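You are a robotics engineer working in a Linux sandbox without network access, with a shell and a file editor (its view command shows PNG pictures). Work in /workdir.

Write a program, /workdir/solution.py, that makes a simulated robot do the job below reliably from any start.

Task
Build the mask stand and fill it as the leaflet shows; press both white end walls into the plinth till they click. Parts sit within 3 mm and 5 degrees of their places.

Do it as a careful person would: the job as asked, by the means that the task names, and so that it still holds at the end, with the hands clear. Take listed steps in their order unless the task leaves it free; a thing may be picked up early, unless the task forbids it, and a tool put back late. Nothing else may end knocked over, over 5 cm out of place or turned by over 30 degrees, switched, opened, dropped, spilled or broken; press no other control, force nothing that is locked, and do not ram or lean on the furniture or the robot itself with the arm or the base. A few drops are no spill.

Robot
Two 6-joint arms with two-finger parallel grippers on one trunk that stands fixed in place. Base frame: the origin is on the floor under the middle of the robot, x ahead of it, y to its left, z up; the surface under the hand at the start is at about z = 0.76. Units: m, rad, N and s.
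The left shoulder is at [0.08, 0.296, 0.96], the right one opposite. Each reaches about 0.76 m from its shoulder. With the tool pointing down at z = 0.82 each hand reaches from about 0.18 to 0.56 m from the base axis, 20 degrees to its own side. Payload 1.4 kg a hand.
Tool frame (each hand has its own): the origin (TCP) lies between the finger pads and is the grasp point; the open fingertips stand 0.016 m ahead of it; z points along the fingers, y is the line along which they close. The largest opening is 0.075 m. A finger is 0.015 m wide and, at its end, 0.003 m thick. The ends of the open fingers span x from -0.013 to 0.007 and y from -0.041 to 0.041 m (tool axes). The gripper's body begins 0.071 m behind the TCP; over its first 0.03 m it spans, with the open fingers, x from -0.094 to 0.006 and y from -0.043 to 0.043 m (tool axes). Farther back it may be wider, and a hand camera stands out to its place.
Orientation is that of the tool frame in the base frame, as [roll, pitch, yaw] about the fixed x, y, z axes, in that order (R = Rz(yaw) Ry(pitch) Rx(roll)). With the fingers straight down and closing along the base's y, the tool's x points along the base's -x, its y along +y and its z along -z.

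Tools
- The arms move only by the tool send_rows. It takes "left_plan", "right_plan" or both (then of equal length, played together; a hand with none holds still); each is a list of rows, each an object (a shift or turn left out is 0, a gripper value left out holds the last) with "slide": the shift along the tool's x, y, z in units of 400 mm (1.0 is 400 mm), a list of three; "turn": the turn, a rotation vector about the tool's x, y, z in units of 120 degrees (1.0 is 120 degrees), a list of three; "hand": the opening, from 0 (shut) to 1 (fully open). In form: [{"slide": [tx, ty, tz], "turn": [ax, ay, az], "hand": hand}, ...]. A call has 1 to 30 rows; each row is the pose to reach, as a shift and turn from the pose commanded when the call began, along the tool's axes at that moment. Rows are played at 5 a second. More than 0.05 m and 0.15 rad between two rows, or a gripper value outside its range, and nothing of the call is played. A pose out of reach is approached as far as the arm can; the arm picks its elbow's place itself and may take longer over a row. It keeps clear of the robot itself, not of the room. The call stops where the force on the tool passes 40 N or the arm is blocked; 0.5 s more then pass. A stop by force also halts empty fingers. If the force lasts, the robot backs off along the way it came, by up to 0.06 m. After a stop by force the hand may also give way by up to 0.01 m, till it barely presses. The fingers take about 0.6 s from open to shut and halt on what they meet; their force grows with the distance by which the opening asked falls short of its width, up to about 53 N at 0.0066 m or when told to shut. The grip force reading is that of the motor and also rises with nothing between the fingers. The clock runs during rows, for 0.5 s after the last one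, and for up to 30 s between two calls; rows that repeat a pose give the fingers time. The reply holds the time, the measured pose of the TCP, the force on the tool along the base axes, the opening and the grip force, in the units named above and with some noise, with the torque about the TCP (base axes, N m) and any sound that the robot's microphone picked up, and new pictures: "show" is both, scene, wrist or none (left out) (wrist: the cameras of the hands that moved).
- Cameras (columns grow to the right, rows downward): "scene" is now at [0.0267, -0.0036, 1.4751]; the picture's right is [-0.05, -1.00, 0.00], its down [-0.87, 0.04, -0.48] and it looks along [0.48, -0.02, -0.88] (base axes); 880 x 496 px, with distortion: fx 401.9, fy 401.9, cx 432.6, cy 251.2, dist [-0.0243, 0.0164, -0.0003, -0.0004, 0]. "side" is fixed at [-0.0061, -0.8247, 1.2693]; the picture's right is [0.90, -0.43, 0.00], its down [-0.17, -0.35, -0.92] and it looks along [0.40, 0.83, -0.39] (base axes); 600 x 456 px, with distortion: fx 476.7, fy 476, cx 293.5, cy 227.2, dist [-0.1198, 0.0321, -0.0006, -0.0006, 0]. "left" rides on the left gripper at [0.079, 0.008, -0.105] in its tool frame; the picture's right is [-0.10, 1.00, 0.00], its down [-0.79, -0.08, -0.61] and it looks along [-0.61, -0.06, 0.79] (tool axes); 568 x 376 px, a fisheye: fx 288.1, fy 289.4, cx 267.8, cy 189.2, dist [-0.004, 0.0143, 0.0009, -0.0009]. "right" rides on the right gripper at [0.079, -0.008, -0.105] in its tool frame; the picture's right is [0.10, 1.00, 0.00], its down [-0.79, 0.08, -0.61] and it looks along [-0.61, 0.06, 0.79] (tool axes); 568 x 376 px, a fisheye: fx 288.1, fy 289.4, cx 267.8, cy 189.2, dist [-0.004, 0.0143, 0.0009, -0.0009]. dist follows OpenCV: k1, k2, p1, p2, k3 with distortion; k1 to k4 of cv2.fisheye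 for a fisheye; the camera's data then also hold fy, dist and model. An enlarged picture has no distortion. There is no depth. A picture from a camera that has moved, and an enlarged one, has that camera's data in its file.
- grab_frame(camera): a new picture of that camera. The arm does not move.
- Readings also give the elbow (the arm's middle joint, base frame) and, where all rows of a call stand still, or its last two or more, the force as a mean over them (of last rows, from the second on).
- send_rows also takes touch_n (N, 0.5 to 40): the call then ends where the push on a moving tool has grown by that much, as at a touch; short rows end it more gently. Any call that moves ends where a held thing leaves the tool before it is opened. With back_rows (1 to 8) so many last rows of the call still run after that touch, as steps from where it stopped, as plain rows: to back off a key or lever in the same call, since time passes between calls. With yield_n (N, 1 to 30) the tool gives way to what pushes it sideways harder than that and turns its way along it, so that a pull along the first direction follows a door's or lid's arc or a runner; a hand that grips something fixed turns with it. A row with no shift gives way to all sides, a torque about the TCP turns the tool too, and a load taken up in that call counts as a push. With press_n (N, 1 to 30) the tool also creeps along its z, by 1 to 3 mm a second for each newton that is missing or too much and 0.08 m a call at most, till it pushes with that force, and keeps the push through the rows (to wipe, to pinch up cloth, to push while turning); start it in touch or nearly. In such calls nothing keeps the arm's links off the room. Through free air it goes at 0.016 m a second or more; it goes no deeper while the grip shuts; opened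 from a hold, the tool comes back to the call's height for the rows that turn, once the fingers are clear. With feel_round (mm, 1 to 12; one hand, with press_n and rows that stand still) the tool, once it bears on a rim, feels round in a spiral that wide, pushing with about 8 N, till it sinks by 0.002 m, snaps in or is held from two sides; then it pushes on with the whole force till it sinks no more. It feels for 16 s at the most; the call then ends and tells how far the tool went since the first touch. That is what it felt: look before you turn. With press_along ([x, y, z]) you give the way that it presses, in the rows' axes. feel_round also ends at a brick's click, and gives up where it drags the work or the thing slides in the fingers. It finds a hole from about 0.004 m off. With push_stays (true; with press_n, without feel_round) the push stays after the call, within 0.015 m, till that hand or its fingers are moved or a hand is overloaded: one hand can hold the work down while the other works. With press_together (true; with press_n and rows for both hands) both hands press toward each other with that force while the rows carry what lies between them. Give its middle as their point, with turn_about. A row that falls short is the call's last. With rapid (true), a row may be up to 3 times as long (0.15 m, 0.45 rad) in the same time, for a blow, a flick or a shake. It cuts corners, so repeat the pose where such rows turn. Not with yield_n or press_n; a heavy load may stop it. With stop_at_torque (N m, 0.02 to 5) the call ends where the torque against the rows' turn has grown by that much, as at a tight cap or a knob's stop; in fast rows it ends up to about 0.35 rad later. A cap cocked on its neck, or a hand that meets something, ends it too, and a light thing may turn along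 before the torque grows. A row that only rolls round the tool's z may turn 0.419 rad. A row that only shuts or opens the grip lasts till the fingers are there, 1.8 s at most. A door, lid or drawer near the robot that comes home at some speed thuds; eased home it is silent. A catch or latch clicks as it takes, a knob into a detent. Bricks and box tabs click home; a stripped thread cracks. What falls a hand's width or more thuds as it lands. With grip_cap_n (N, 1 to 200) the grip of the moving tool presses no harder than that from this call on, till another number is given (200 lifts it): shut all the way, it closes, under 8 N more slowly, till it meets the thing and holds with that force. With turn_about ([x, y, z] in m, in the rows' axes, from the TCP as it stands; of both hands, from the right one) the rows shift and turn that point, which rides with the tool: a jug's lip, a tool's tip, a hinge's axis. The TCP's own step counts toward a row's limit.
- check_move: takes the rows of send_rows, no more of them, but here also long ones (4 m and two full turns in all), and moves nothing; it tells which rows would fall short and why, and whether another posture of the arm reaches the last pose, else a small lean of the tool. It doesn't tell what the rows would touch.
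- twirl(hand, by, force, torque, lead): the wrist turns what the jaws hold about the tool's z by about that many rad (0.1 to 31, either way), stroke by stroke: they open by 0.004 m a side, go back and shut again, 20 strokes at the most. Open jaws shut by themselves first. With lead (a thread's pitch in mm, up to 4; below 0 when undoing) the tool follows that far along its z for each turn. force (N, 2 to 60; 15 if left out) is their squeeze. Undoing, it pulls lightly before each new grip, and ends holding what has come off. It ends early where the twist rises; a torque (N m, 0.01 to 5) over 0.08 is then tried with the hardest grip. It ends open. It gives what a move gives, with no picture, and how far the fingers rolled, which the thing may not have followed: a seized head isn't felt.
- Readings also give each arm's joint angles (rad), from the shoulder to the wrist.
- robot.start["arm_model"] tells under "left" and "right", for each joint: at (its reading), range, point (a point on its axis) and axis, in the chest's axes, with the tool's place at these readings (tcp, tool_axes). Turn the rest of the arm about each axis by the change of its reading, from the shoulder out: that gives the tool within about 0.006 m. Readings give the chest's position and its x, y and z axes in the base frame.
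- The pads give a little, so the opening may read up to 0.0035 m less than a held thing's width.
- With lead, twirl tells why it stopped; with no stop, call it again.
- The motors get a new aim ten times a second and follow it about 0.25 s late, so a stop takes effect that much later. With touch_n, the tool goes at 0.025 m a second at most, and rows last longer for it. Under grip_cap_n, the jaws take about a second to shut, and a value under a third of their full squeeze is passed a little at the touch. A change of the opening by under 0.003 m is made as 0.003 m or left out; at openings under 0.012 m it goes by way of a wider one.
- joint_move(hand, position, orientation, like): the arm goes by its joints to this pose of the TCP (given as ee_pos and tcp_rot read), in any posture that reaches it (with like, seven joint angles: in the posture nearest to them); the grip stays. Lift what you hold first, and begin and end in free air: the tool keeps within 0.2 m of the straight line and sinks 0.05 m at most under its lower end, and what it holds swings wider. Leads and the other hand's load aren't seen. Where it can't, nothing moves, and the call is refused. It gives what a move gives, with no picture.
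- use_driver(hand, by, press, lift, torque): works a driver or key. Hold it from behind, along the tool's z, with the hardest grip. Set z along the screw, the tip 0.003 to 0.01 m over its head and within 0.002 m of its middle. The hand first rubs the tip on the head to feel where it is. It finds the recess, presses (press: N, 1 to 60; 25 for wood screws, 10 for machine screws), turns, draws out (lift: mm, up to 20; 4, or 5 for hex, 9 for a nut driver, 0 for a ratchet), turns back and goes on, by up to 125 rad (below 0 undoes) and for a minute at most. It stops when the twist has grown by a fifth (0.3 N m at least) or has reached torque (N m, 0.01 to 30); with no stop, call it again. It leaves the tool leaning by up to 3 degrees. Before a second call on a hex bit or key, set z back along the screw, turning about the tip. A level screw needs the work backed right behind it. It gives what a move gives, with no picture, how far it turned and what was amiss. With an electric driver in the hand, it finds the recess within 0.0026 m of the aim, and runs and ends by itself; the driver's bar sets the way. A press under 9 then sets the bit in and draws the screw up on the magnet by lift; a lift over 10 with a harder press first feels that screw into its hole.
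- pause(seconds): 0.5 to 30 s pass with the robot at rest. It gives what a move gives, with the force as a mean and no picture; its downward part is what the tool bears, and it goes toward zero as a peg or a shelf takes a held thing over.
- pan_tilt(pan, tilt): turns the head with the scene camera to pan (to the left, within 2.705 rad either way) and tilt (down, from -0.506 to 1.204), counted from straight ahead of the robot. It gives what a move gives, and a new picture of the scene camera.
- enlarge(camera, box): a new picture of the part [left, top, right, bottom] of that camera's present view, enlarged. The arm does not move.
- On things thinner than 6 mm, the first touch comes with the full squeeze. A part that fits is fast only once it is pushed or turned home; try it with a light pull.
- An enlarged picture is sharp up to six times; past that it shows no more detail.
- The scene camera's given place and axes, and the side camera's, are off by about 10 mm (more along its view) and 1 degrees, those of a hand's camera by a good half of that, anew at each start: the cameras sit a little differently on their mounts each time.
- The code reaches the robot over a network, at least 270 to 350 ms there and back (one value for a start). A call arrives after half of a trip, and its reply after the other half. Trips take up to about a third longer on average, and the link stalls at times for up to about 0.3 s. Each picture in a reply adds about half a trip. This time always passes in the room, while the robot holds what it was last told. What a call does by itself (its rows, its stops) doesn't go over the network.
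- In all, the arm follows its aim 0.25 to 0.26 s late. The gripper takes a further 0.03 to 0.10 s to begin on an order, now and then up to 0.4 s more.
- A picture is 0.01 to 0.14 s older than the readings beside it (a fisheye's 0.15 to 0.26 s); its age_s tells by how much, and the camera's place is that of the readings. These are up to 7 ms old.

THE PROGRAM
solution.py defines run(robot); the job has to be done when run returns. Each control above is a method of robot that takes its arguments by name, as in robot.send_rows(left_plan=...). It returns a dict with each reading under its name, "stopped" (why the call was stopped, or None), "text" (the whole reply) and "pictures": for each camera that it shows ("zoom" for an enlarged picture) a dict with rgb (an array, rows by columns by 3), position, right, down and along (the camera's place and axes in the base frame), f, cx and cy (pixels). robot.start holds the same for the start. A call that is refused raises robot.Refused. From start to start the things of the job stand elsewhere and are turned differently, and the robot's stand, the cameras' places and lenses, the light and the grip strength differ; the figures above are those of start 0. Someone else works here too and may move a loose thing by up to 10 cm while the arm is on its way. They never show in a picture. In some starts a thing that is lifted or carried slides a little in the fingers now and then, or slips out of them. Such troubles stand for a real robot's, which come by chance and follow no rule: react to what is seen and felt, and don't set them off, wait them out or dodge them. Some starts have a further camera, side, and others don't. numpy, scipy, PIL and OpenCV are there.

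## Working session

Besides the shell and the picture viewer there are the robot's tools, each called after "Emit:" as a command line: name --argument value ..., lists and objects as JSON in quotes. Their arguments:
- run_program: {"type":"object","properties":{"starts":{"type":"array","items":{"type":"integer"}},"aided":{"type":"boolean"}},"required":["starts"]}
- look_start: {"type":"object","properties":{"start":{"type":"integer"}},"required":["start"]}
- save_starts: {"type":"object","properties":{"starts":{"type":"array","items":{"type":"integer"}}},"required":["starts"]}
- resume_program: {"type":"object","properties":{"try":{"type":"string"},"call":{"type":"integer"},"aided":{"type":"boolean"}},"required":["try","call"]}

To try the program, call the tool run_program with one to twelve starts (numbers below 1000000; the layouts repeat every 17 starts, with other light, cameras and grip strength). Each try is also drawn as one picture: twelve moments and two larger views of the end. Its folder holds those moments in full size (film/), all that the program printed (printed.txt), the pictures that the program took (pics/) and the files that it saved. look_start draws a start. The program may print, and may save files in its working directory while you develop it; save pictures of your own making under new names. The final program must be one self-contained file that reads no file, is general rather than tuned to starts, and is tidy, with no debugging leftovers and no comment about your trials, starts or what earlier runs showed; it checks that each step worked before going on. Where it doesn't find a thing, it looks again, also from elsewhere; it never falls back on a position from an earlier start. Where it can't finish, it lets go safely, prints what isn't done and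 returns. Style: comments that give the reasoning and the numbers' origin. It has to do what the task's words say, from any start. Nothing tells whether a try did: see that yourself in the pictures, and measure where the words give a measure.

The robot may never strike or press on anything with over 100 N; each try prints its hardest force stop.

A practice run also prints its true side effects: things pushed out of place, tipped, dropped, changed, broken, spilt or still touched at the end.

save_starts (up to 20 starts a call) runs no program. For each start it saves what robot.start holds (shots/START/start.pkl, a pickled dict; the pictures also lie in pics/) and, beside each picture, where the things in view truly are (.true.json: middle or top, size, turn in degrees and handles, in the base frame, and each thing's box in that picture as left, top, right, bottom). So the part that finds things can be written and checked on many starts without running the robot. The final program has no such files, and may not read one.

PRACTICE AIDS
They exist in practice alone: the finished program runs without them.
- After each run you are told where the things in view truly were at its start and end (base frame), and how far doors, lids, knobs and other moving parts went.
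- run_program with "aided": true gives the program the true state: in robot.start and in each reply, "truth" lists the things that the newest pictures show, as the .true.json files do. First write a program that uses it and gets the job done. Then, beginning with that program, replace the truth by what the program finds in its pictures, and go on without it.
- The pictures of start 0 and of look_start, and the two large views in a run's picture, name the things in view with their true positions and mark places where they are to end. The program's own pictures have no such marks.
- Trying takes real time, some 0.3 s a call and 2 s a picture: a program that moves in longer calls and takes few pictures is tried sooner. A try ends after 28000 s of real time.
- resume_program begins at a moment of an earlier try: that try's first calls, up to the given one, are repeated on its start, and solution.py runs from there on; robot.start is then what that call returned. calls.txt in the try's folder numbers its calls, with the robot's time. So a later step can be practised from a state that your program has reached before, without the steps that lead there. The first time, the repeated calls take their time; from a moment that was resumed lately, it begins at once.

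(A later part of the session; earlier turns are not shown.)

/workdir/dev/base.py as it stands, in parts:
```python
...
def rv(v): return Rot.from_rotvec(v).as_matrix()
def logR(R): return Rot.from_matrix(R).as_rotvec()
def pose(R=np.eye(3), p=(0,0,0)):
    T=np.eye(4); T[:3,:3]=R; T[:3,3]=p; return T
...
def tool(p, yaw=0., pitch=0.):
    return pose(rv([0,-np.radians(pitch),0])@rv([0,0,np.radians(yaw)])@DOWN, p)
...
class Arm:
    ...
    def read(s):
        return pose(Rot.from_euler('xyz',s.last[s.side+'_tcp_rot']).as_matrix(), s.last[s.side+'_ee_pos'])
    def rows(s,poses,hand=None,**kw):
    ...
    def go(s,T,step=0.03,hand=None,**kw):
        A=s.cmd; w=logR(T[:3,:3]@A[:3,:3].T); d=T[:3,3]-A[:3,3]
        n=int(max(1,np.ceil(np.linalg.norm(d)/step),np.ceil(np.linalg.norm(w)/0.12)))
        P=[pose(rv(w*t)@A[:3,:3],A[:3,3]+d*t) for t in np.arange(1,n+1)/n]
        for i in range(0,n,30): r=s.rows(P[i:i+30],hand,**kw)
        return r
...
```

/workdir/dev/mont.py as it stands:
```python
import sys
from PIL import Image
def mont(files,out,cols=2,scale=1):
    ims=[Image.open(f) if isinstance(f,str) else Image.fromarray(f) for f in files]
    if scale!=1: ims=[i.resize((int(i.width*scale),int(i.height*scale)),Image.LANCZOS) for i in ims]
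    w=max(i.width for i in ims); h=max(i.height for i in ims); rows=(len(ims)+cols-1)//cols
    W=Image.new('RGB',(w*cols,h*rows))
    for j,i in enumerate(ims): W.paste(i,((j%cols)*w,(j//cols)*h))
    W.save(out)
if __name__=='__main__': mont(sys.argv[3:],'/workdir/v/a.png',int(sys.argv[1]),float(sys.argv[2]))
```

```bash
cd /workdir; cat runs/004*/exp.txt; python3 dev/mont.py 3 1 $(ls runs/004*/pics/*zoom*.png | head -8)  runs/004*/pics/0[0-9][1-9]_right.png
```

```text
go 3.1 dq [  2.1   6.7 -30.6  15.4  -5.3   3.7] q [  2.1   6.7 -30.6  15.4  -5.3   3.7] F [-5.2, -4.6, -2.3]
pause 4.5 dq [  2.2   7.  -31.9  13.7  -6.1   1.8] q [  2.2   7.  -31.9  13.7  -6.1   1.8] F [-3.6, -3.3, -1.8]
pause 5.9 dq [  2.4   7.3 -32.3  13.9  -6.1   2. ] q [  2.4   7.3 -32.3  13.9  -6.1   2. ] F [-3.6, -2.8, -1.8]
pause 7.3 dq [  2.    8.1 -33.6  14.4  -6.1   1.6] q [  2.    8.1 -33.6  14.4  -6.1   1.6] F [-3.9, -1.6, -1.3]
pause 8.7 dq [  1.6   4.8 -28.    9.4  -7.    1.1] q [  1.6   4.8 -28.    9.4  -7.    1.1] F [-1.5, -1.5, -1.0]
pause 10.1 dq [  1.6   4.8 -28.    9.4  -7.    1.1] q [  1.6   4.8 -28.    9.4  -7.    1.1] F [-0.6, -0.4, -0.3]
pause 14.0 dq [  1.8   4.9 -27.9   9.1  -7.    1.3] q [  1.8   4.9 -27.9   9.1  -7.    1.3] F [-1.5, -0.9, -0.9]
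pause 18.0 dq [  2.    5.2 -28.3   9.3  -7.    1.5] q [  2.    5.2 -28.3   9.3  -7.    1.5] F [-1.8, 0.0, -1.4]
pause 21.8 dq [  1.6   7.5 -31.4  11.9  -7.9   1.2] q [  1.6   7.5 -31.4  11.9  -7.9   1.2] F [-1.5, -1.4, -0.9]
step1 22.8 dq [  0.8   3.1 -21.9   7.6  -5.6   1.4] q [  2.8   5.1 -19.9   9.5  -3.6   3.4] F [4.3, 1.3, 1.8]
step1 23.9 dq [-0.7  1.7 -2.   5.1 -6.5 -0.1] q [ 3.3  5.6  2.   9.1 -2.5  3.9] F [-3.4, -1.8, -2.0]
step1 24.9 dq [-2.9  0.7 -5.7  3.8 -8.5 -2.3] q [ 3.1  6.7  0.3  9.8 -2.5  3.7] F [-1.1, -1.0, -0.5]
step1 26.1 dq [ -4.4  -3.9  -3.4  -2.6 -11.3  -6. ] q [ 3.6  4.1  4.6  5.4 -3.3  2. ] F [1.8, 1.0, 0.5]
step1 27.1 dq [-4.9 -7.3  3.2 -5.5 -7.6 -6.6] q [ 5.1  2.7 13.3  4.5  2.4  3.4] F [1.4, 0.9, 0.7]
step1 28.2 dq [-3.7 -1.5 -9.9  8.4 -9.5 -5.5] q [ 8.3 10.5  2.1 20.4  2.5  6.5] F [-3.3, -2.1, -1.1]
step1 29.3 dq [ -4.4  -6.6  -5.6   0.5 -12.4  -6.1] q [ 9.6  7.4  8.4 14.5  1.6  7.9] F [3.5, 0.7, 1.2]
step1 30.6 dq [-4.  -7.1 -9.5  4.  -9.3 -5.8] q [12.   8.9  6.5 20.   6.7 10.2] F [1.9, -0.3, 0.0]
pause 32.4 dq [-3.5 -7.9 -7.8  3.1 -9.3 -5.3] q [12.5  8.   8.3 19.   6.7 10.7] F [-1.1, -1.3, 0.3]
pause 34.2 dq [-3.5 -8.  -7.2  2.6 -9.3 -5.3] q [12.5  8.   8.8 18.6  6.7 10.7] F [-0.6, -0.1, 0.2]
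pause 36.2 dq [-2.6 -7.  -8.9  4.2 -7.5 -4.3] q [13.4  9.   7.1 20.2  8.5 11.7] F [-1.3, -0.7, -0.6]
step-1 37.3 dq [-1.4 -4.6 -7.2  5.1 -7.3 -3.2] q [12.6  9.4  6.8 19.1  6.7 10.8] F [0.0, -0.3, 0.3]
step-1 38.5 dq [-3.7 -3.4 -3.8  5.7 -7.  -2.3] q [ 8.3  8.6  8.2 17.7  5.   9.7] F [2.1, 0.7, 0.6]
step-1 39.6 dq [ 0.7 -2.6  0.1  3.9 -2.3  1.1] q [10.7  7.4 10.1 13.8  7.7 11.1] F [0.8, 0.2, 1.1]
step-1 40.7 dq [ 0.2 -0.7  3.8  0.6 -2.8  1.7] q [ 8.2  7.3 11.9  8.6  5.2  9.7] F [3.6, 3.3, 1.2]
step-1 41.8 dq [ 1.4  4.3  2.7  5.9 -1.4  4.8] q [ 7.4 10.3  8.7 11.9  4.6 10.8] F [-5.3, -1.7, -2.7]
step-1 42.9 dq [3.8 6.1 4.2 6.8 1.5 7.3] q [ 7.8 10.1  8.2 10.8  5.5 11.3] F [-2.6, -1.6, -1.0]
step-1 44.0 dq [4.7 7.3 6.9 0.4 2.5 8.2] q [ 6.7  9.3  8.9  2.3  4.5 10.2] F [-0.6, -0.1, -0.5]
step-1 45.1 dq [4.8 9.9 5.9 4.8 4.5 8.3] q [4.8 9.9 5.9 4.7 4.5 8.3] F [-5.4, -2.4, -3.0]
pause 46.9 dq [4.3 9.7 4.6 4.  4.6 7.8] q [4.3 9.7 4.6 4.  4.6 7.8] F [-1.5, -0.6, -0.9]
pause 48.8 dq [5.3 7.1 7.7 1.7 5.5 8.8] q [5.3 7.1 7.7 1.7 5.5 8.8] F [-1.4, -1.4, -1.5]
pause 50.7 dq [5.2 7.7 6.3 2.5 5.5 8.7] q [5.2 7.7 6.3 2.5 5.5 8.7] F [-2.0, -0.9, -1.1]
step1 51.7 dq [ 4.4  5.1  5.8 -2.1  4.4  8. ] q [ 6.4  7.   7.9 -0.1  6.4 10. ] F [2.0, 1.1, 0.8]
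step1 52.8 dq [ 4.8  6.5 -6.7  7.9  3.2  5.4] q [ 8.8 10.5 -2.7 11.9  7.2  9.4] F [-5.8, -3.7, -3.1]
step1 53.9 dq [ -0.7   4.2 -14.5   5.2  -0.9   2.9] q [ 5.3 10.2 -8.4 11.2  5.1  8.9] F [1.2, 1.5, 1.4]
step1 55.0 dq [-0.6  1.3 -8.7  3.1 -0.8  1. ] q [ 7.4  9.3 -0.7 11.1  7.2  9. ] F [-0.6, 0.3, 0.1]
step1 56.0 dq [-1.1 -2.  -7.   0.5 -3.8 -0.7] q [ 8.9  8.   3.  10.4  6.2  9.3] F [-0.3, -1.5, 0.1]
step1 57.1 dq [-2.5 -4.8 -0.7 -3.2 -5.5 -2. ] q [ 9.5  7.2 11.3  8.7  6.5 10. ] F [3.3, 2.7, 2.0]
step1 58.3 dq [-4.2 -4.8 -2.5 -2.1 -8.1 -4. ] q [ 9.8  9.2 11.5 11.9  5.9 10. ] F [-2.5, -1.4, -0.6]
step1 59.3 dq [-4.7 -5.4 -6.  -1.6 -5.7 -4.3] q [11.3 10.6 10.  14.3 10.3 11.7] F [-2.1, -1.7, -1.2]
pause 61.2 dq [-4.6 -4.9 -6.9 -1.8 -6.6 -5.4] q [11.4 11.1  9.2 14.2  9.4 10.6] F [-2.3, -1.8, -0.7]
pause 63.1 dq [-4.4 -4.6 -7.3 -1.6 -6.6 -5.2] q [11.6 11.4  8.7 14.4  9.4 10.8] F [-2.7, -2.0, -0.9]
pause 64.9 dq [-4.2 -4.4 -7.2 -1.9 -6.6 -5. ] q [11.8 11.6  8.8 14.1  9.4 11. ] F [-1.9, -1.2, -1.0]
ramp 66.0 dq [32.4 19.3 48.  18.  27.2 32.2] q [32.4 19.3 48.  18.  27.2 32.2] F [2.3, 1.9, 1.8]
pause 67.5 dq [33.3 19.3 49.7 20.4 28.3 32.8] q [33.3 19.3 49.7 20.4 28.3 32.8] F [-1.4, -0.3, -0.3]
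pause 68.8 dq [33.3 19.2 50.2 20.  28.3 32.8] q [33.3 19.2 50.2 20.  28.3 32.8] F [-0.5, -0.5, 0.3]
pause 70.2 dq [33.4 18.8 51.  19.7 28.3 32.9] q [33.4 18.7 51.  19.6 28.3 32.9] F [-0.6, -1.2, 0.0]ls: cannot access 'runs/004*/pics/*zoom*.png': No such file or directory
Traceback (most recent call last):
  File "/workdir/dev/mont.py", line 10, in <module>
    if __name__=='__main__': mont(sys.argv[3:],'/workdir/v/a.png',int(sys.argv[1]),float(sys.argv[2]))
                             ~~~~^^^^^^^^^^^^^^^^^^^^^^^^^^^^^^^^^^^^^^^^^^^^^^^^^^^^^^^^^^^^^^^^^^^^^
  File "/workdir/dev/mont.py", line 4, in mont
    ims=[Image.open(f) if isinstance(f,str) else Image.fromarray(f) for f in files]
         ~~~~~~~~~~^^^
FileNotFoundError: [Errno 2] No such file or directory: 'runs/004*/pics/0[0-9][1-9]_right.png'
```

View /workdir/v/a.png

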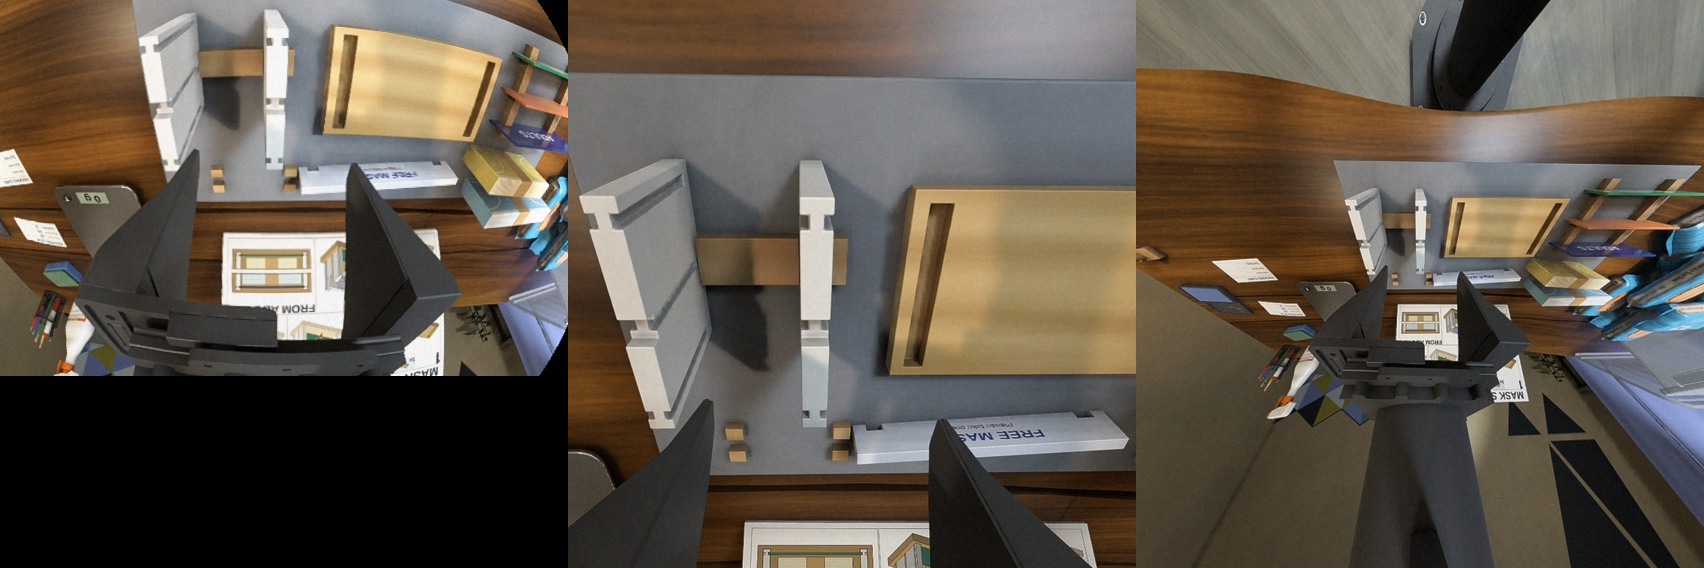

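```bash
cd /workdir; cat > solution.py <<'EOF'
import sys; sys.path.insert(0,'/workdir/dev')
from base import *
def run(robot):
    R=Arm(robot,'right'); L=Arm(robot,'left')
    log=[]; out=open('exp.txt','w')
    def sh(T,d): T=T.copy(); T[:3,3]+=d; return T
    def note(t,a=R):
        M=a.read(); e=np.r_[(M[:3,3]-T[:3,3])*1000,np.degrees(logR(M[:3,:3]@T[:3,:3].T))]
        print(t,e.round(1),a.last['right_joint angles'],a.last['stopped'] or '',file=out)
    def pic(cam,box):
        r=robot.enlarge(camera=cam,box=box); log.append((cam,r['pictures']['zoom']))
    R.go(tool([0.40,-0.08,0.97]))
    T=tool([0.42,-0.08,0.90]); R.go(T); note('go')
    for i in range(10):
        M=R.read(); R.rows([pose(rv(0.6*logR(T[:3,:3]@M[:3,:3].T))@R.cmd[:3,:3],R.cmd[:3,3]+0.6*(T[:3,3]-M[:3,3]))]); note('int')
    for i in range(4): R.rows([R.cmd]); note('hold')
    for i in range(6):
        R.rows([sh(T,[0,0,z]) for z in (0.01,0.015,0.01,0.005,0.002,0,0)]); note('updown')
    for i in range(6):
        R.rows([sh(T,np.array([0,0.6,1])*z) for z in (0.01,0.015,0.012,0.009,0.006,0.004,0.002,0.001,0,0)]); note('diag')
    for i in range(6):
        R.rows([sh(T,0.006*(1-k/19)*np.array([np.cos(k*1.5),np.sin(k*1.5),np.cos(k*1.5+1)])) for k in range(20)]); note('spiral')
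    r=R.rows([sh(T,[0.045*k,0,0]) for k in range(1,9)]); print(r['stopped'],r['text'],file=out)
    R.cmd=R.read()
    # close-ups
    R.go(tool([0.42,-0.11,0.90])); robot.pause(seconds=1); pic('right',[150,0,400,170]); pic('right',[0,0,230,200])
    R.go(tool([0.42,-0.11,0.96])); R.go(tool([0.40,-0.24,0.95])); robot.pause(seconds=1); pic('right',[134,0,434,200]); pic('right',[250,0,450,170])
    R.go(tool([0.40,-0.05,0.96])); R.go(tool([0.42,-0.06,0.90],yaw=-60)); robot.pause(seconds=1); pic('right',[120,0,420,200]); 
    R.go(tool([0.42,-0.06,0.96],yaw=-60));R.go(tool([0.50,-0.05,0.88],yaw=0,pitch=20)); robot.pause(seconds=1); pic('right',[120,0,420,200]);
    R.go(tool([0.42,-0.06,0.96])); R.go(tool([0.35,-0.40,0.97]))
    L.go(tool([0.42,0.2,0.93])); robot.pause(seconds=1); pic('left',[120,0,420,200]);
    L.go(tool([0.42,0.2,0.93],yaw=-90)); robot.pause(seconds=1); pic('left',[120,0,420,200]);
    L.go(tool([0.30,0.42,0.98]))
    pic('scene',[230,150,620,330])
    pickle.dump(log,open('log.pkl','wb'))
EOF
```

```text
(no output)
```

Emit:
run_program --starts '[6]'

```text
start 6: the program ran to its end; ended at 125 s after 62 calls; force stops 0; side effects: none; picture: runs/005_start6/film.png
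truly, at the start (base frame, m): green panel middle [0.35, 0.217, 0.794], turned -90.0 degrees; orange panel middle [0.405, 0.217, 0.8], turned -90.0 degrees; blue panel middle [0.46, 0.217, 0.806], turned -90.0 degrees; yellow mask bundle middle [0.527, 0.175, 0.813], turned 85.0 degrees; blue mask bundle middle [0.587, 0.215, 0.817], turned -90.0 degrees; header rail middle [0.553, -0.051, 0.793], turned -86.0 degrees; grooved end wall middle [0.405, -0.21, 0.836], turned -90.0 degrees; grooved end wall middle [0.405, -0.295, 0.836], turned -90.0 degrees; mask stand plinth middle [0.425, -0.03, 0.782], turned -90.0 degrees; wet wipe pack middle [0.384, 0.488, 0.785], turned -40.0 degrees; grey parts board middle [0.465, -0.02, 0.773], turned -90.0 degrees; travel wipe sachet middle [0.403, 0.538, 0.815], turned -78.0 degrees; wet wipe pack middle [0.552, 0.509, 0.836], turned -7.0 degrees; kitchen scale tare button middle [0.604, -0.555, 0.779], slid to -0.0 (shut 0.0, open 0.002); wet wipe pack middle [0.464, 0.559, 0.785], turned -37.0 degrees
truly, at the end (base frame, m): green panel middle [0.35, 0.217, 0.794], turned -90.0 degrees; orange panel middle [0.405, 0.217, 0.8], turned -90.0 degrees; blue panel middle [0.46, 0.217, 0.806], turned -90.0 degrees; yellow mask bundle middle [0.527, 0.175, 0.813], turned 85.0 degrees; blue mask bundle middle [0.587, 0.215, 0.817], turned -90.0 degrees; header rail middle [0.553, -0.051, 0.793], turned -86.0 degrees; grooved end wall middle [0.405, -0.21, 0.836], turned -90.0 degrees; grooved end wall middle [0.405, -0.295, 0.836], turned -90.0 degrees; wet wipe pack middle [0.384, 0.488, 0.785], turned -40.0 degrees; travel wipe sachet middle [0.403, 0.538, 0.815], turned -78.0 degrees; wet wipe pack middle [0.464, 0.559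, 0.785], turned -37.0 degrees; wet wipe pack middle [0.552, 0.509, 0.836], turned -7.0 degrees; travel wipe sachet middle [0.333, 0.666, 0.766], turned -126.0 degrees; kitchen scale tare button middle [0.604, -0.555, 0.779], slid to -0.0 (shut 0.0, open 0.002); travel wipe sachet middle [0.353, 0.697, 0.778], turned -114.0 degrees; wet wipe pack middle [0.547, 0.648, 0.834], turned -165.0 degrees
truly, parts that move: kitchen scale tare button slides from 0 (shut) to 2 (open) mm: -0 at the start, -0 to -0 on the way, -0 at the end
```

```bash
cd /workdir; cat runs/005*/exp.txt; python3 dev/mont.py 3 1 $(ls runs/005*/pics/*zoom*.png | head -8)
```

```text
go [-3.6 -4.6  5.9  0.7 -0.6 -0.1] [0.49, 0.742, 0.0, 1.1, 1.283, 1.566, 0.494] 
int [-3.3 -3.4 -1.6  0.3  0.3  0. ] [0.494, 0.77, 0.0, 1.084, 1.288, 1.566, 0.494] 
int [ 1.1 -0.5 -0.5  0.5 -0.4 -0. ] [0.494, 0.782, 0.0, 1.056, 1.293, 1.566, 0.494] 
int [ 1.3 -1.2 -0.5 -0.1 -0.2  0.1] [0.496, 0.792, 0.0, 1.04, 1.307, 1.574, 0.496] 
int [ 1.3 -0.7 -0.4 -0.1 -0.3  0. ] [0.497, 0.792, 0.0, 1.04, 1.306, 1.574, 0.496] 
int [ 1.3  0.8  1.   0.1 -0.3  0.1] [0.499, 0.792, 0.0, 1.033, 1.311, 1.573, 0.497] 
int [-0.5 -0.5  0.8 -0.3  0.3  0. ] [0.499, 0.798, 0.0, 1.028, 1.325, 1.574, 0.497] 
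int [-0.4  0.   1.  -0.2  0.2  0.1] [0.499, 0.796, 0.0, 1.028, 1.323, 1.573, 0.497] 
int [ 0.1  0.  -0.9 -0.1 -0.   0.1] [0.499, 0.794, 0.0, 1.038, 1.309, 1.573, 0.497] 
int [ 0.   0.  -1.  -0.1 -0.   0.1] [0.499, 0.794, 0.0, 1.038, 1.309, 1.573, 0.497] 
int [ 0.1 -0.2 -1.  -0.1 -0.   0. ] [0.499, 0.794, 0.0, 1.038, 1.309, 1.573, 0.497] 
hold [ 0.  -0.2 -1.1 -0.1  0.1  0. ] [0.499, 0.794, 0.0, 1.038, 1.309, 1.573, 0.497] 
hold [-0.1 -0.2 -1.1 -0.1  0.1  0.1] [0.499, 0.794, 0.0, 1.04, 1.309, 1.573, 0.497] 
hold [-0.1 -0.2 -1.1 -0.1  0.1  0.1] [0.499, 0.794, 0.0, 1.04, 1.309, 1.573, 0.497] 
hold [-0.1 -0.2 -1.2 -0.1  0.1  0.1] [0.499, 0.794, 0.0, 1.04, 1.309, 1.573, 0.497] 
updown [-4.9 -4.9 -4.1 -0.4  0.7 -0.1] [0.494, 0.775, 0.0, 1.087, 1.293, 1.571, 0.496] 
updown [-4.8 -4.7 -3.6 -0.4  0.6  0. ] [0.496, 0.775, 0.0, 1.086, 1.293, 1.571, 0.496] 
updown [-4.  -4.6 -2.9 -0.3  0.4 -0.1] [0.494, 0.773, 0.0, 1.086, 1.292, 1.571, 0.496] 
updown [-5.4 -5.5 -4.7 -0.4  0.7 -0.1] [0.494, 0.771, 0.0, 1.096, 1.288, 1.571, 0.496] 
updown [-4.4 -5.2 -2.7 -0.3  0.4 -0.1] [0.494, 0.771, 0.0, 1.087, 1.292, 1.571, 0.496] 
updown [-5.1 -5.6 -3.5 -0.4  0.6 -0.1] [0.494, 0.77, 0.0, 1.093, 1.29, 1.571, 0.496] 
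diag [-5.4 -4.7 -2.8 -0.3  0.5 -0.2] [0.496, 0.77, 0.0, 1.091, 1.292, 1.571, 0.499] 
diag [-5.8 -4.7 -3.9 -0.4  0.6 -0.3] [0.496, 0.77, 0.0, 1.096, 1.288, 1.571, 0.499] 
diag [-4.6 -4.7 -2.3 -0.3  0.4 -0.2] [0.494, 0.77, 0.0, 1.087, 1.292, 1.571, 0.499] 
diag [-5.8 -5.6 -3.7 -0.4  0.7 -0.1] [0.494, 0.77, 0.0, 1.094, 1.292, 1.571, 0.497] 
diag [-5.3 -5.2 -2.7 -0.4  0.6 -0.1] [0.494, 0.77, 0.0, 1.091, 1.293, 1.571, 0.497] 
diag [-4.4 -4.2 -1.3 -0.2  0.3 -0.2] [0.496, 0.77, 0.0, 1.084, 1.295, 1.571, 0.499] 
spiral [-3.  -5.6 -4.1 -0.1  0.1 -0.1] [0.49, 0.768, 0.0, 1.1, 1.278, 1.571, 0.494] 
spiral [-2.6 -5.5 -2.8 -0.  -0.1  0. ] [0.49, 0.766, 0.0, 1.096, 1.279, 1.571, 0.492] 
spiral [-3.9 -5.6 -2.2 -0.1  0.1 -0.1] [0.492, 0.764, 0.0, 1.096, 1.285, 1.571, 0.492] 
spiral [-1.8 -5.2 -1.2  0.1 -0.2 -0.2] [0.49, 0.766, 0.0, 1.089, 1.283, 1.571, 0.492] 
spiral [-3.8 -5.7 -4.4 -0.1  0.2 -0.1] [0.492, 0.766, 0.0, 1.101, 1.278, 1.571, 0.492] 
spiral [-2.5 -5.6 -2.1  0.  -0.1 -0.1] [0.49, 0.764, 0.0, 1.096, 1.281, 1.571, 0.492] 
None time: 81.9
left_ee_pos: [0.3312, 0.2175, 0.9922]
left_tcp_rot: [-3.136, 0.011, 3.138]
left_contact_force: [0.0, 0.7, 0.0]
left_ft_torque: [0.0, -0.03, 0.0]
left_gripper_width: 0.075
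left_grip_force: 0.0
left_joint angles: [0.255, 0.195, 0.0, 1.56, 1.375, 1.569, 0.253]
left_elbow: [0.1291, 0.282, 1.2192]
right_ee_pos: [0.4632, -0.0839, 0.8996]
right_tcp_rot: [-3.137, -0.009, 3.138]
right_contact_force: [3.5, 2.8, 1.4]
right_ft_torque: [-0.04, 0.07, -0.01]
right_gripper_width: 0.075
right_grip_force: 0.1
right_joint angles: [0.45, 1.079, 0.0, 0.515, 1.559, 1.571, 0.454]
right_elbow: [0.287, -0.1901, 1.085]
right hand out of reach, approached as far as the arm can: row 2 (row 2: joint 4 at its end (1 is at the shoulder); short by 0.04 m and 0.0 rad)
right joints allow a turn about the tool's z of: [1.571, -0.175]
chest position: [0.0, -0.0001, 0.9601]
chest axes: [[1.0, 0.0, 0.0], [0.0, 1.0, 0.0], [0.0, 0.0, 1.0]]
head pan, tilt: [-0.122, 1.037]
```

View /workdir/v/a.png

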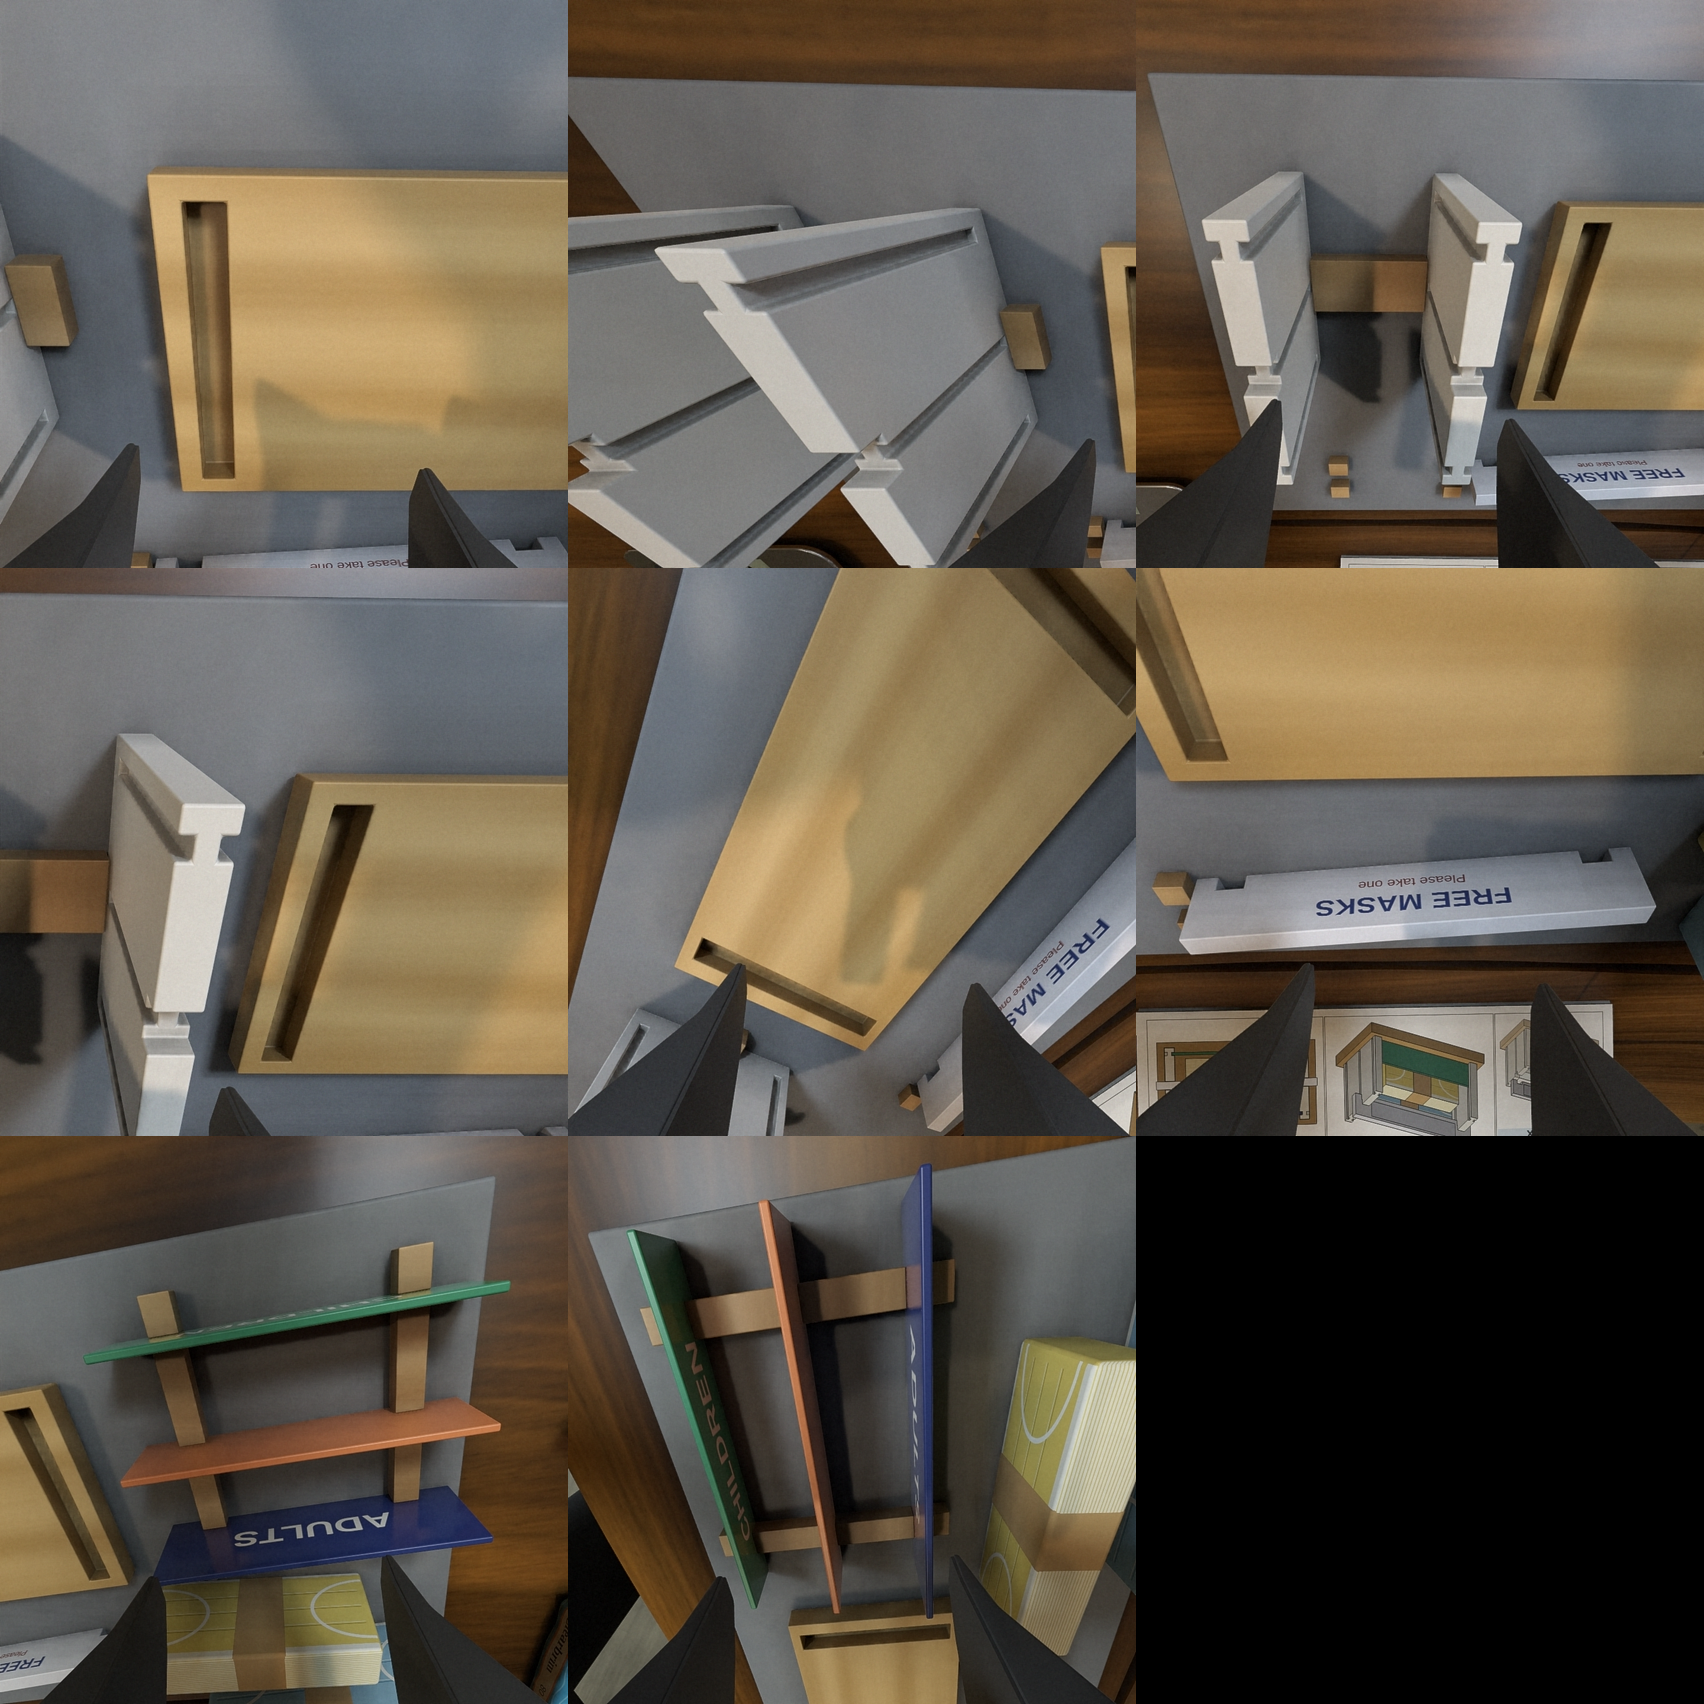

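```bash
cd /workdir; cat > src/10_geometry.py <<'EOF'
import numpy as np
import cv2
from scipy.spatial.transform import Rotation

# ------------------------------------------------------------------ poses
# A pose is a 4 x 4 matrix. Lengths are in metres; MM and DEG make small
# figures readable.

MM = 0.001
DEG = np.pi / 180
X, Y, Z = np.eye(3)


def turn(vector):
    """The rotation matrix of a rotation vector."""
    return cv2.Rodrigues(np.array(vector, float))[0]


def turn_vector(R):
    return Rotation.from_matrix(R[:3, :3]).as_rotvec()


def pose(R=np.eye(3), p=(0, 0, 0)):
    T = np.eye(4)
    T[:3, :3], T[:3, 3] = R[:3, :3], p
    return T


def at(x=0.0, y=0.0, z=0.0):
    return pose(p=(x, y, z))


def spin(axis, angle):
    return pose(turn(np.asarray(axis) * angle))


def inverse(T):
    return pose(T[:3, :3].T, -T[:3, :3].T @ T[:3, 3])


def apply(T, points):
    return np.asarray(points) @ T[:3, :3].T + T[:3, 3]


def unit(v):
    return v / (np.linalg.norm(v, axis=-1, keepdims=True) + 1e-12)


def shifted(T, by):
    return pose(T, T[:3, 3] + by)


def nudged(T, step):
    """T shifted by step[:3] and turned about its own origin by step[3:]."""
    return pose(turn(step[3:]) @ T[:3, :3], T[:3, 3] + step[:3])


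def gap(A, B):
    """The step that nudges A into B."""
    return np.r_[B[:3, 3] - A[:3, 3], turn_vector(B[:3, :3] @ A[:3, :3].T)]


def apart(A, B):
    """Distance and angle between two poses."""
    step = gap(A, B)
    return np.linalg.norm(step[:3]), np.linalg.norm(step[3:])


def line(A, B, shift, angle):
    """Poses from A (left out) to B, at most this shift and angle apart."""
    far, turned = apart(A, B)
    count = max(1, int(np.ceil(max(far / shift, turned / angle) - 1e-9)))
    step = gap(A, B)
    return [nudged(A, step * k / count) for k in range(1, count + 1)]


def heading(v):
    return np.arctan2(v[1], v[0])


def wrapped(angle):
    return (angle + np.pi) % (2 * np.pi) - np.pi


def angle_about(axis, a, b):
    """The signed angle from a to b (rows of vectors) about an axis."""
    return np.arctan2(np.sum(np.cross(a, b) * axis, -1), np.sum(a * b, -1))


def rotated(v, axis, angle):
    """Rodrigues' formula for rows of vectors, axes and angles."""
    c, s = np.cos(angle)[..., None], np.sin(angle)[..., None]
    along = np.sum(axis * v, -1, keepdims=True) * axis
    return along + (v - along) * c + np.cross(axis, v) * s


# Fingers straight down, closing along y, the hand's camera toward the robot.
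DOWN = pose(np.diag([-1.0, 1.0, -1.0]))
EOF
cat > src/20_kinematics.py <<'EOF'


# ------------------------------------------------------------- kinematics

class Chain:
    """The joints of one arm, as robot.start["arm_model"] gives them.

    A swivel carries three parallel hinges (shoulder, elbow, wrist), then come
    a sideways hinge and the roll, whose axes cross. So the joint angles of a
    tool pose follow in closed form, for many poses at once.
    """

    USED = [0, 1, 3, 4, 5, 6]  # the model's third joint is a locked dummy

    def __init__(self, model, chest):
        self.rest = np.array(model["at"])[self.USED]
        self.limits = np.array(model["range"])[self.USED]
        self.points = apply(chest, np.array(model["point"])[self.USED])
        self.axes = unit(np.array(model["axis"])[self.USED] @ chest[:3, :3].T)
        axes = Rotation.from_matrix(np.array(model["tool_axes"]).T)
        self.tool = chest @ pose(axes.as_matrix(), model["tcp"])
        self.shoulder = self.points[1]
        tcp, ahead = self.tool[:3, 3], self.tool[:3, 2]
        self.hand_length = (tcp - self.points[4]) @ ahead
        self.cross = tcp - self.hand_length * ahead

    def solve(self, poses):
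        """Joint angles, their least distance to a limit (below 0: out of
        reach), and the places of elbow, wrist and axis crossing."""
        T = np.asarray(poses).reshape(-1, 4, 4)
        swivel, hinge = self.axes[0], self.axes[1]
        base, shoulder, elbow, wrist = self.points[:4]
        level = np.array([1.0, 1.0, 0.0])
        cross = T[:, :3, 3] - self.hand_length * T[:, :3, 2]
        q0 = angle_about(swivel, (self.cross - base) * level,
                         (cross - base) * level)
        # Everything else is worked out with the swivel turned back.
        ahead = rotated(T[:, :3, 2], swivel, -q0)
        side = rotated(T[:, :3, 0], swivel, -q0)
        aim = base + rotated(cross - base, swivel, -q0)
        pitch = angle_about(hinge, np.cross(hinge, self.tool[:3, 2]),
                            np.cross(hinge, ahead))
        aim = aim - rotated(self.cross - wrist, hinge, pitch) - shoulder
        upper, fore = elbow - shoulder, wrist - elbow
        a, b = np.linalg.norm(upper), np.linalg.norm(fore)
        cosine = (np.sum(aim ** 2, 1) - a * a - b * b) / (2 * a * b)
        bend = angle_about(hinge, upper, fore)
        q2 = np.sign(bend) * np.arccos(np.clip(cosine, -1, 1)) - bend
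        q1 = angle_about(hinge, upper + rotated(fore, hinge, q2), aim)
        q3 = wrapped(pitch - q1 - q2)
        sideways = rotated(self.axes[4], hinge, pitch)
        q4 = angle_about(sideways, rotated(self.tool[:3, 2], hinge, pitch),
                         ahead)
        rolled = rotated(rotated(self.tool[:3, 0], hinge, pitch), sideways, q4)
        q5 = angle_about(ahead * np.sign(self.axes[5] @ self.tool[:3, 2]),
                         rolled, side)
        signs = np.r_[1, np.sign(self.axes[1:4] @ hinge), 1, 1]
        q = self.rest + np.stack([q0, q1, q2, q3, q4, q5], 1) * signs
        q[:, 5] = wrapped(q[:, 5])
        slack = np.minimum(q - self.limits[:, 0], self.limits[:, 1] - q)
        # A nearly straight elbow follows badly, so it counts as a limit too.
        spare = np.minimum(slack.min(1), slack[:, 2] - 0.25)
        spare = np.where(cosine > 1, spare - (cosine - 1), spare)
        links = [shoulder + rotated(upper, hinge, q1), shoulder + aim]
        links = [base + rotated(p - base, swivel, q0) for p in links]
        return q, spare, np.stack(links + [cross], 1)

    def spare(self, poses):
        return self.solve(poses)[1].min()
EOF
cat > dev/t1.py <<'EOF'
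import pickle
for f in ['10_geometry','20_kinematics']: exec(open(f'/workdir/src/{f}.py').read())
np.set_printoptions(precision=3,suppress=True,linewidth=200)
s=pickle.load(open('/workdir/shots/6/start.pkl','rb'))
ch=pose(np.array(s['chest axes']).T,s['chest position'])
C={k:Chain(s['arm_model'][k],ch) for k in ('left','right')}
for k in C: print(C[k].hand_length)
for i in (1,8,13):
    t=pickle.load(open(f'/workdir/shots/{i}/start.pkl','rb'))
    for k in C:
        T=pose(Rotation.from_euler('xyz',t[k+'_tcp_rot']).as_matrix(),t[k+'_ee_pos'])
        print(C[k].solve([T])[0][0],t[k+'_joint angles'])
print('max radius from swivel axis by z and radial tilt')
for z in (0.77,0.8,0.83,0.86,0.89,0.92,0.95,0.98,1.02,1.06):
    row=[]
    for tilt in (-20,-10,0,5,10,15,20,30,45,60,75,90):
        r=np.arange(0.1,0.85,0.005)
        sp=C['left'].solve([at(0.06+x,0.3,z)@spin(Y,-tilt*DEG)@DOWN for x in r])[1]
        ok=r[sp>0.03]; row.append(f'{ok.min():.2f}-{ok.max():.2f}' if len(ok) else '    -    ')
    print(z,*row)
EOF
python3 dev/t1.py
```

```text
0.1662838547874345
0.16631512868407627
[0.164 0.25  1.496 1.413 1.567 0.161] [0.178, 0.253, 0.0, 1.491, 1.414, 1.567, 0.175]
[0.935 0.335 1.376 1.412 1.563 0.931] [0.77, 0.295, 0.0, 1.429, 1.398, 1.559, 0.766]
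[-0.739  0.117  1.658  1.359  1.583 -0.737] [-0.604, 0.089, 0.0, 1.689, 1.358, 1.583, -0.602]
[0.652 0.226 1.523 1.387 1.564 0.648] [0.51, 0.218, 0.0, 1.532, 1.386, 1.564, 0.506]
[0.12  0.029 1.746 1.36  1.578 0.118] [0.134, 0.033, 0.0, 1.742, 1.36, 1.578, 0.133]
[1.017 0.542 1.077 1.509 1.564 1.012] [0.859, 0.483, 0.0, 1.169, 1.477, 1.562, 0.853]
max radius from swivel axis by z and radial tilt
0.77 0.10-0.40 0.10-0.45 0.13-0.49 0.15-0.51 0.17-0.53 0.19-0.55 0.21-0.58 0.26-0.62 0.32-0.68 0.36-0.72 0.46-0.75 0.59-0.75
0.8 0.10-0.39 0.10-0.44 0.11-0.49 0.13-0.51 0.15-0.53 0.18-0.55 0.20-0.57 0.25-0.61 0.31-0.67 0.37-0.72 0.43-0.75 0.57-0.76
0.83 0.10-0.38 0.10-0.43 0.10-0.48 0.11-0.50 0.13-0.52 0.15-0.54 0.18-0.57 0.23-0.61 0.30-0.67 0.36-0.72 0.40-0.76 0.56-0.77
0.86 0.10-0.36 0.10-0.42 0.10-0.47 0.10-0.49 0.10-0.52 0.10-0.54 0.13-0.56 0.19-0.60 0.28-0.67 0.36-0.72 0.40-0.76 0.53-0.77
0.89 0.10-0.34 0.10-0.40 0.10-0.46 0.10-0.48 0.10-0.51 0.10-0.53 0.10-0.55 0.10-0.59 0.25-0.66 0.34-0.72 0.40-0.76 0.50-0.78
0.92 0.10-0.30 0.10-0.37 0.10-0.44 0.10-0.47 0.10-0.49 0.10-0.52 0.10-0.54 0.10-0.58 0.12-0.65 0.31-0.71 0.39-0.75 0.44-0.78
0.95 0.10-0.25 0.10-0.34 0.10-0.41 0.10-0.45 0.10-0.48 0.10-0.50 0.10-0.52 0.10-0.57 0.12-0.64 0.26-0.70 0.37-0.75 0.42-0.78
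0.98     -     0.11-0.28 0.10-0.38 0.10-0.42 0.10-0.45 0.10-0.48 0.10-0.51 0.10-0.56 0.12-0.63 0.15-0.69 0.34-0.74 0.41-0.77
1.02     -         -     0.17-0.29 0.13-0.36 0.11-0.41 0.10-0.45 0.10-0.48 0.10-0.53 0.12-0.61 0.15-0.68 0.19-0.73 0.38-0.77
1.06     -         -         -         -     0.20-0.32 0.16-0.39 0.13-0.44 0.10-0.50 0.12-0.58 0.15-0.65 0.17-0.72 0.33-0.76
```

```bash
cd /workdir; python3 - <<'EOF'
p='src/20_kinematics.py'; s=open(p).read()
s=s.replace('''        tcp, ahead = self.tool[:3, 3], self.tool[:3, 2]
        self.hand_length = (tcp - self.points[4]) @ ahead
        self.cross = tcp - self.hand_length * ahead
''','''        roll, axis = self.points[5], self.axes[5]
        self.cross = roll + axis * ((self.points[4] - roll) @ axis)
        self.cross_in_tool = apply(inverse(self.tool), self.cross)
''').replace("cross = T[:, :3, 3] - self.hand_length * T[:, :3, 2]","cross = T[:, :3, 3] + T[:, :3, :3] @ self.cross_in_tool")
open(p,'w').write(s)
EOF
sed -i 's/hand_length/cross_in_tool/' dev/t1.py; python3 dev/t1.py
```

```text
[-0.044 -0.    -0.166]
[-0.044  0.    -0.166]
[0.178 0.254 1.491 1.414 1.567 0.174] [0.178, 0.253, 0.0, 1.491, 1.414, 1.567, 0.175]
[0.77  0.297 1.428 1.399 1.559 0.767] [0.77, 0.295, 0.0, 1.429, 1.398, 1.559, 0.766]
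[-0.605  0.089  1.69   1.356  1.584 -0.602] [-0.604, 0.089, 0.0, 1.689, 1.358, 1.583, -0.602]
[0.51  0.219 1.533 1.386 1.563 0.506] [0.51, 0.218, 0.0, 1.532, 1.386, 1.564, 0.506]
[0.134 0.033 1.741 1.36  1.578 0.133] [0.134, 0.033, 0.0, 1.742, 1.36, 1.578, 0.133]
[0.858 0.484 1.167 1.478 1.562 0.852] [0.859, 0.483, 0.0, 1.169, 1.477, 1.562, 0.853]
max radius from swivel axis by z and radial tilt
0.77 0.10-0.40 0.10-0.45 0.13-0.49 0.15-0.51 0.17-0.53 0.19-0.55 0.21-0.57 0.26-0.62 0.32-0.67 0.36-0.72 0.46-0.75 0.59-0.76
0.8 0.10-0.39 0.10-0.44 0.11-0.49 0.13-0.51 0.15-0.53 0.18-0.55 0.20-0.57 0.25-0.61 0.31-0.67 0.37-0.72 0.43-0.75 0.57-0.76
0.83 0.10-0.38 0.10-0.43 0.10-0.48 0.11-0.50 0.13-0.52 0.15-0.54 0.17-0.56 0.23-0.61 0.30-0.67 0.36-0.72 0.40-0.76 0.56-0.77
0.86 0.10-0.36 0.10-0.42 0.10-0.47 0.10-0.49 0.10-0.51 0.10-0.54 0.13-0.56 0.19-0.60 0.28-0.66 0.35-0.72 0.40-0.76 0.53-0.77
0.89 0.10-0.33 0.10-0.40 0.10-0.46 0.10-0.48 0.10-0.50 0.10-0.53 0.10-0.55 0.10-0.59 0.25-0.66 0.34-0.71 0.40-0.76 0.49-0.78
0.92 0.10-0.30 0.10-0.37 0.10-0.44 0.10-0.47 0.10-0.49 0.10-0.51 0.10-0.54 0.10-0.58 0.11-0.65 0.31-0.71 0.39-0.75 0.44-0.78
0.95 0.10-0.25 0.10-0.34 0.10-0.41 0.10-0.44 0.10-0.47 0.10-0.50 0.10-0.52 0.10-0.57 0.10-0.64 0.16-0.70 0.37-0.75 0.42-0.78
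0.98     -     0.10-0.28 0.10-0.38 0.10-0.42 0.10-0.45 0.10-0.48 0.10-0.51 0.10-0.55 0.10-0.62 0.14-0.69 0.34-0.74 0.41-0.77
1.02     -         -     0.17-0.29 0.13-0.36 0.11-0.40 0.10-0.44 0.10-0.48 0.10-0.53 0.10-0.60 0.13-0.67 0.19-0.73 0.38-0.77
1.06     -         -         -         -     0.20-0.31 0.16-0.39 0.13-0.43 0.10-0.50 0.10-0.58 0.13-0.65 0.15-0.71 0.32-0.76
```

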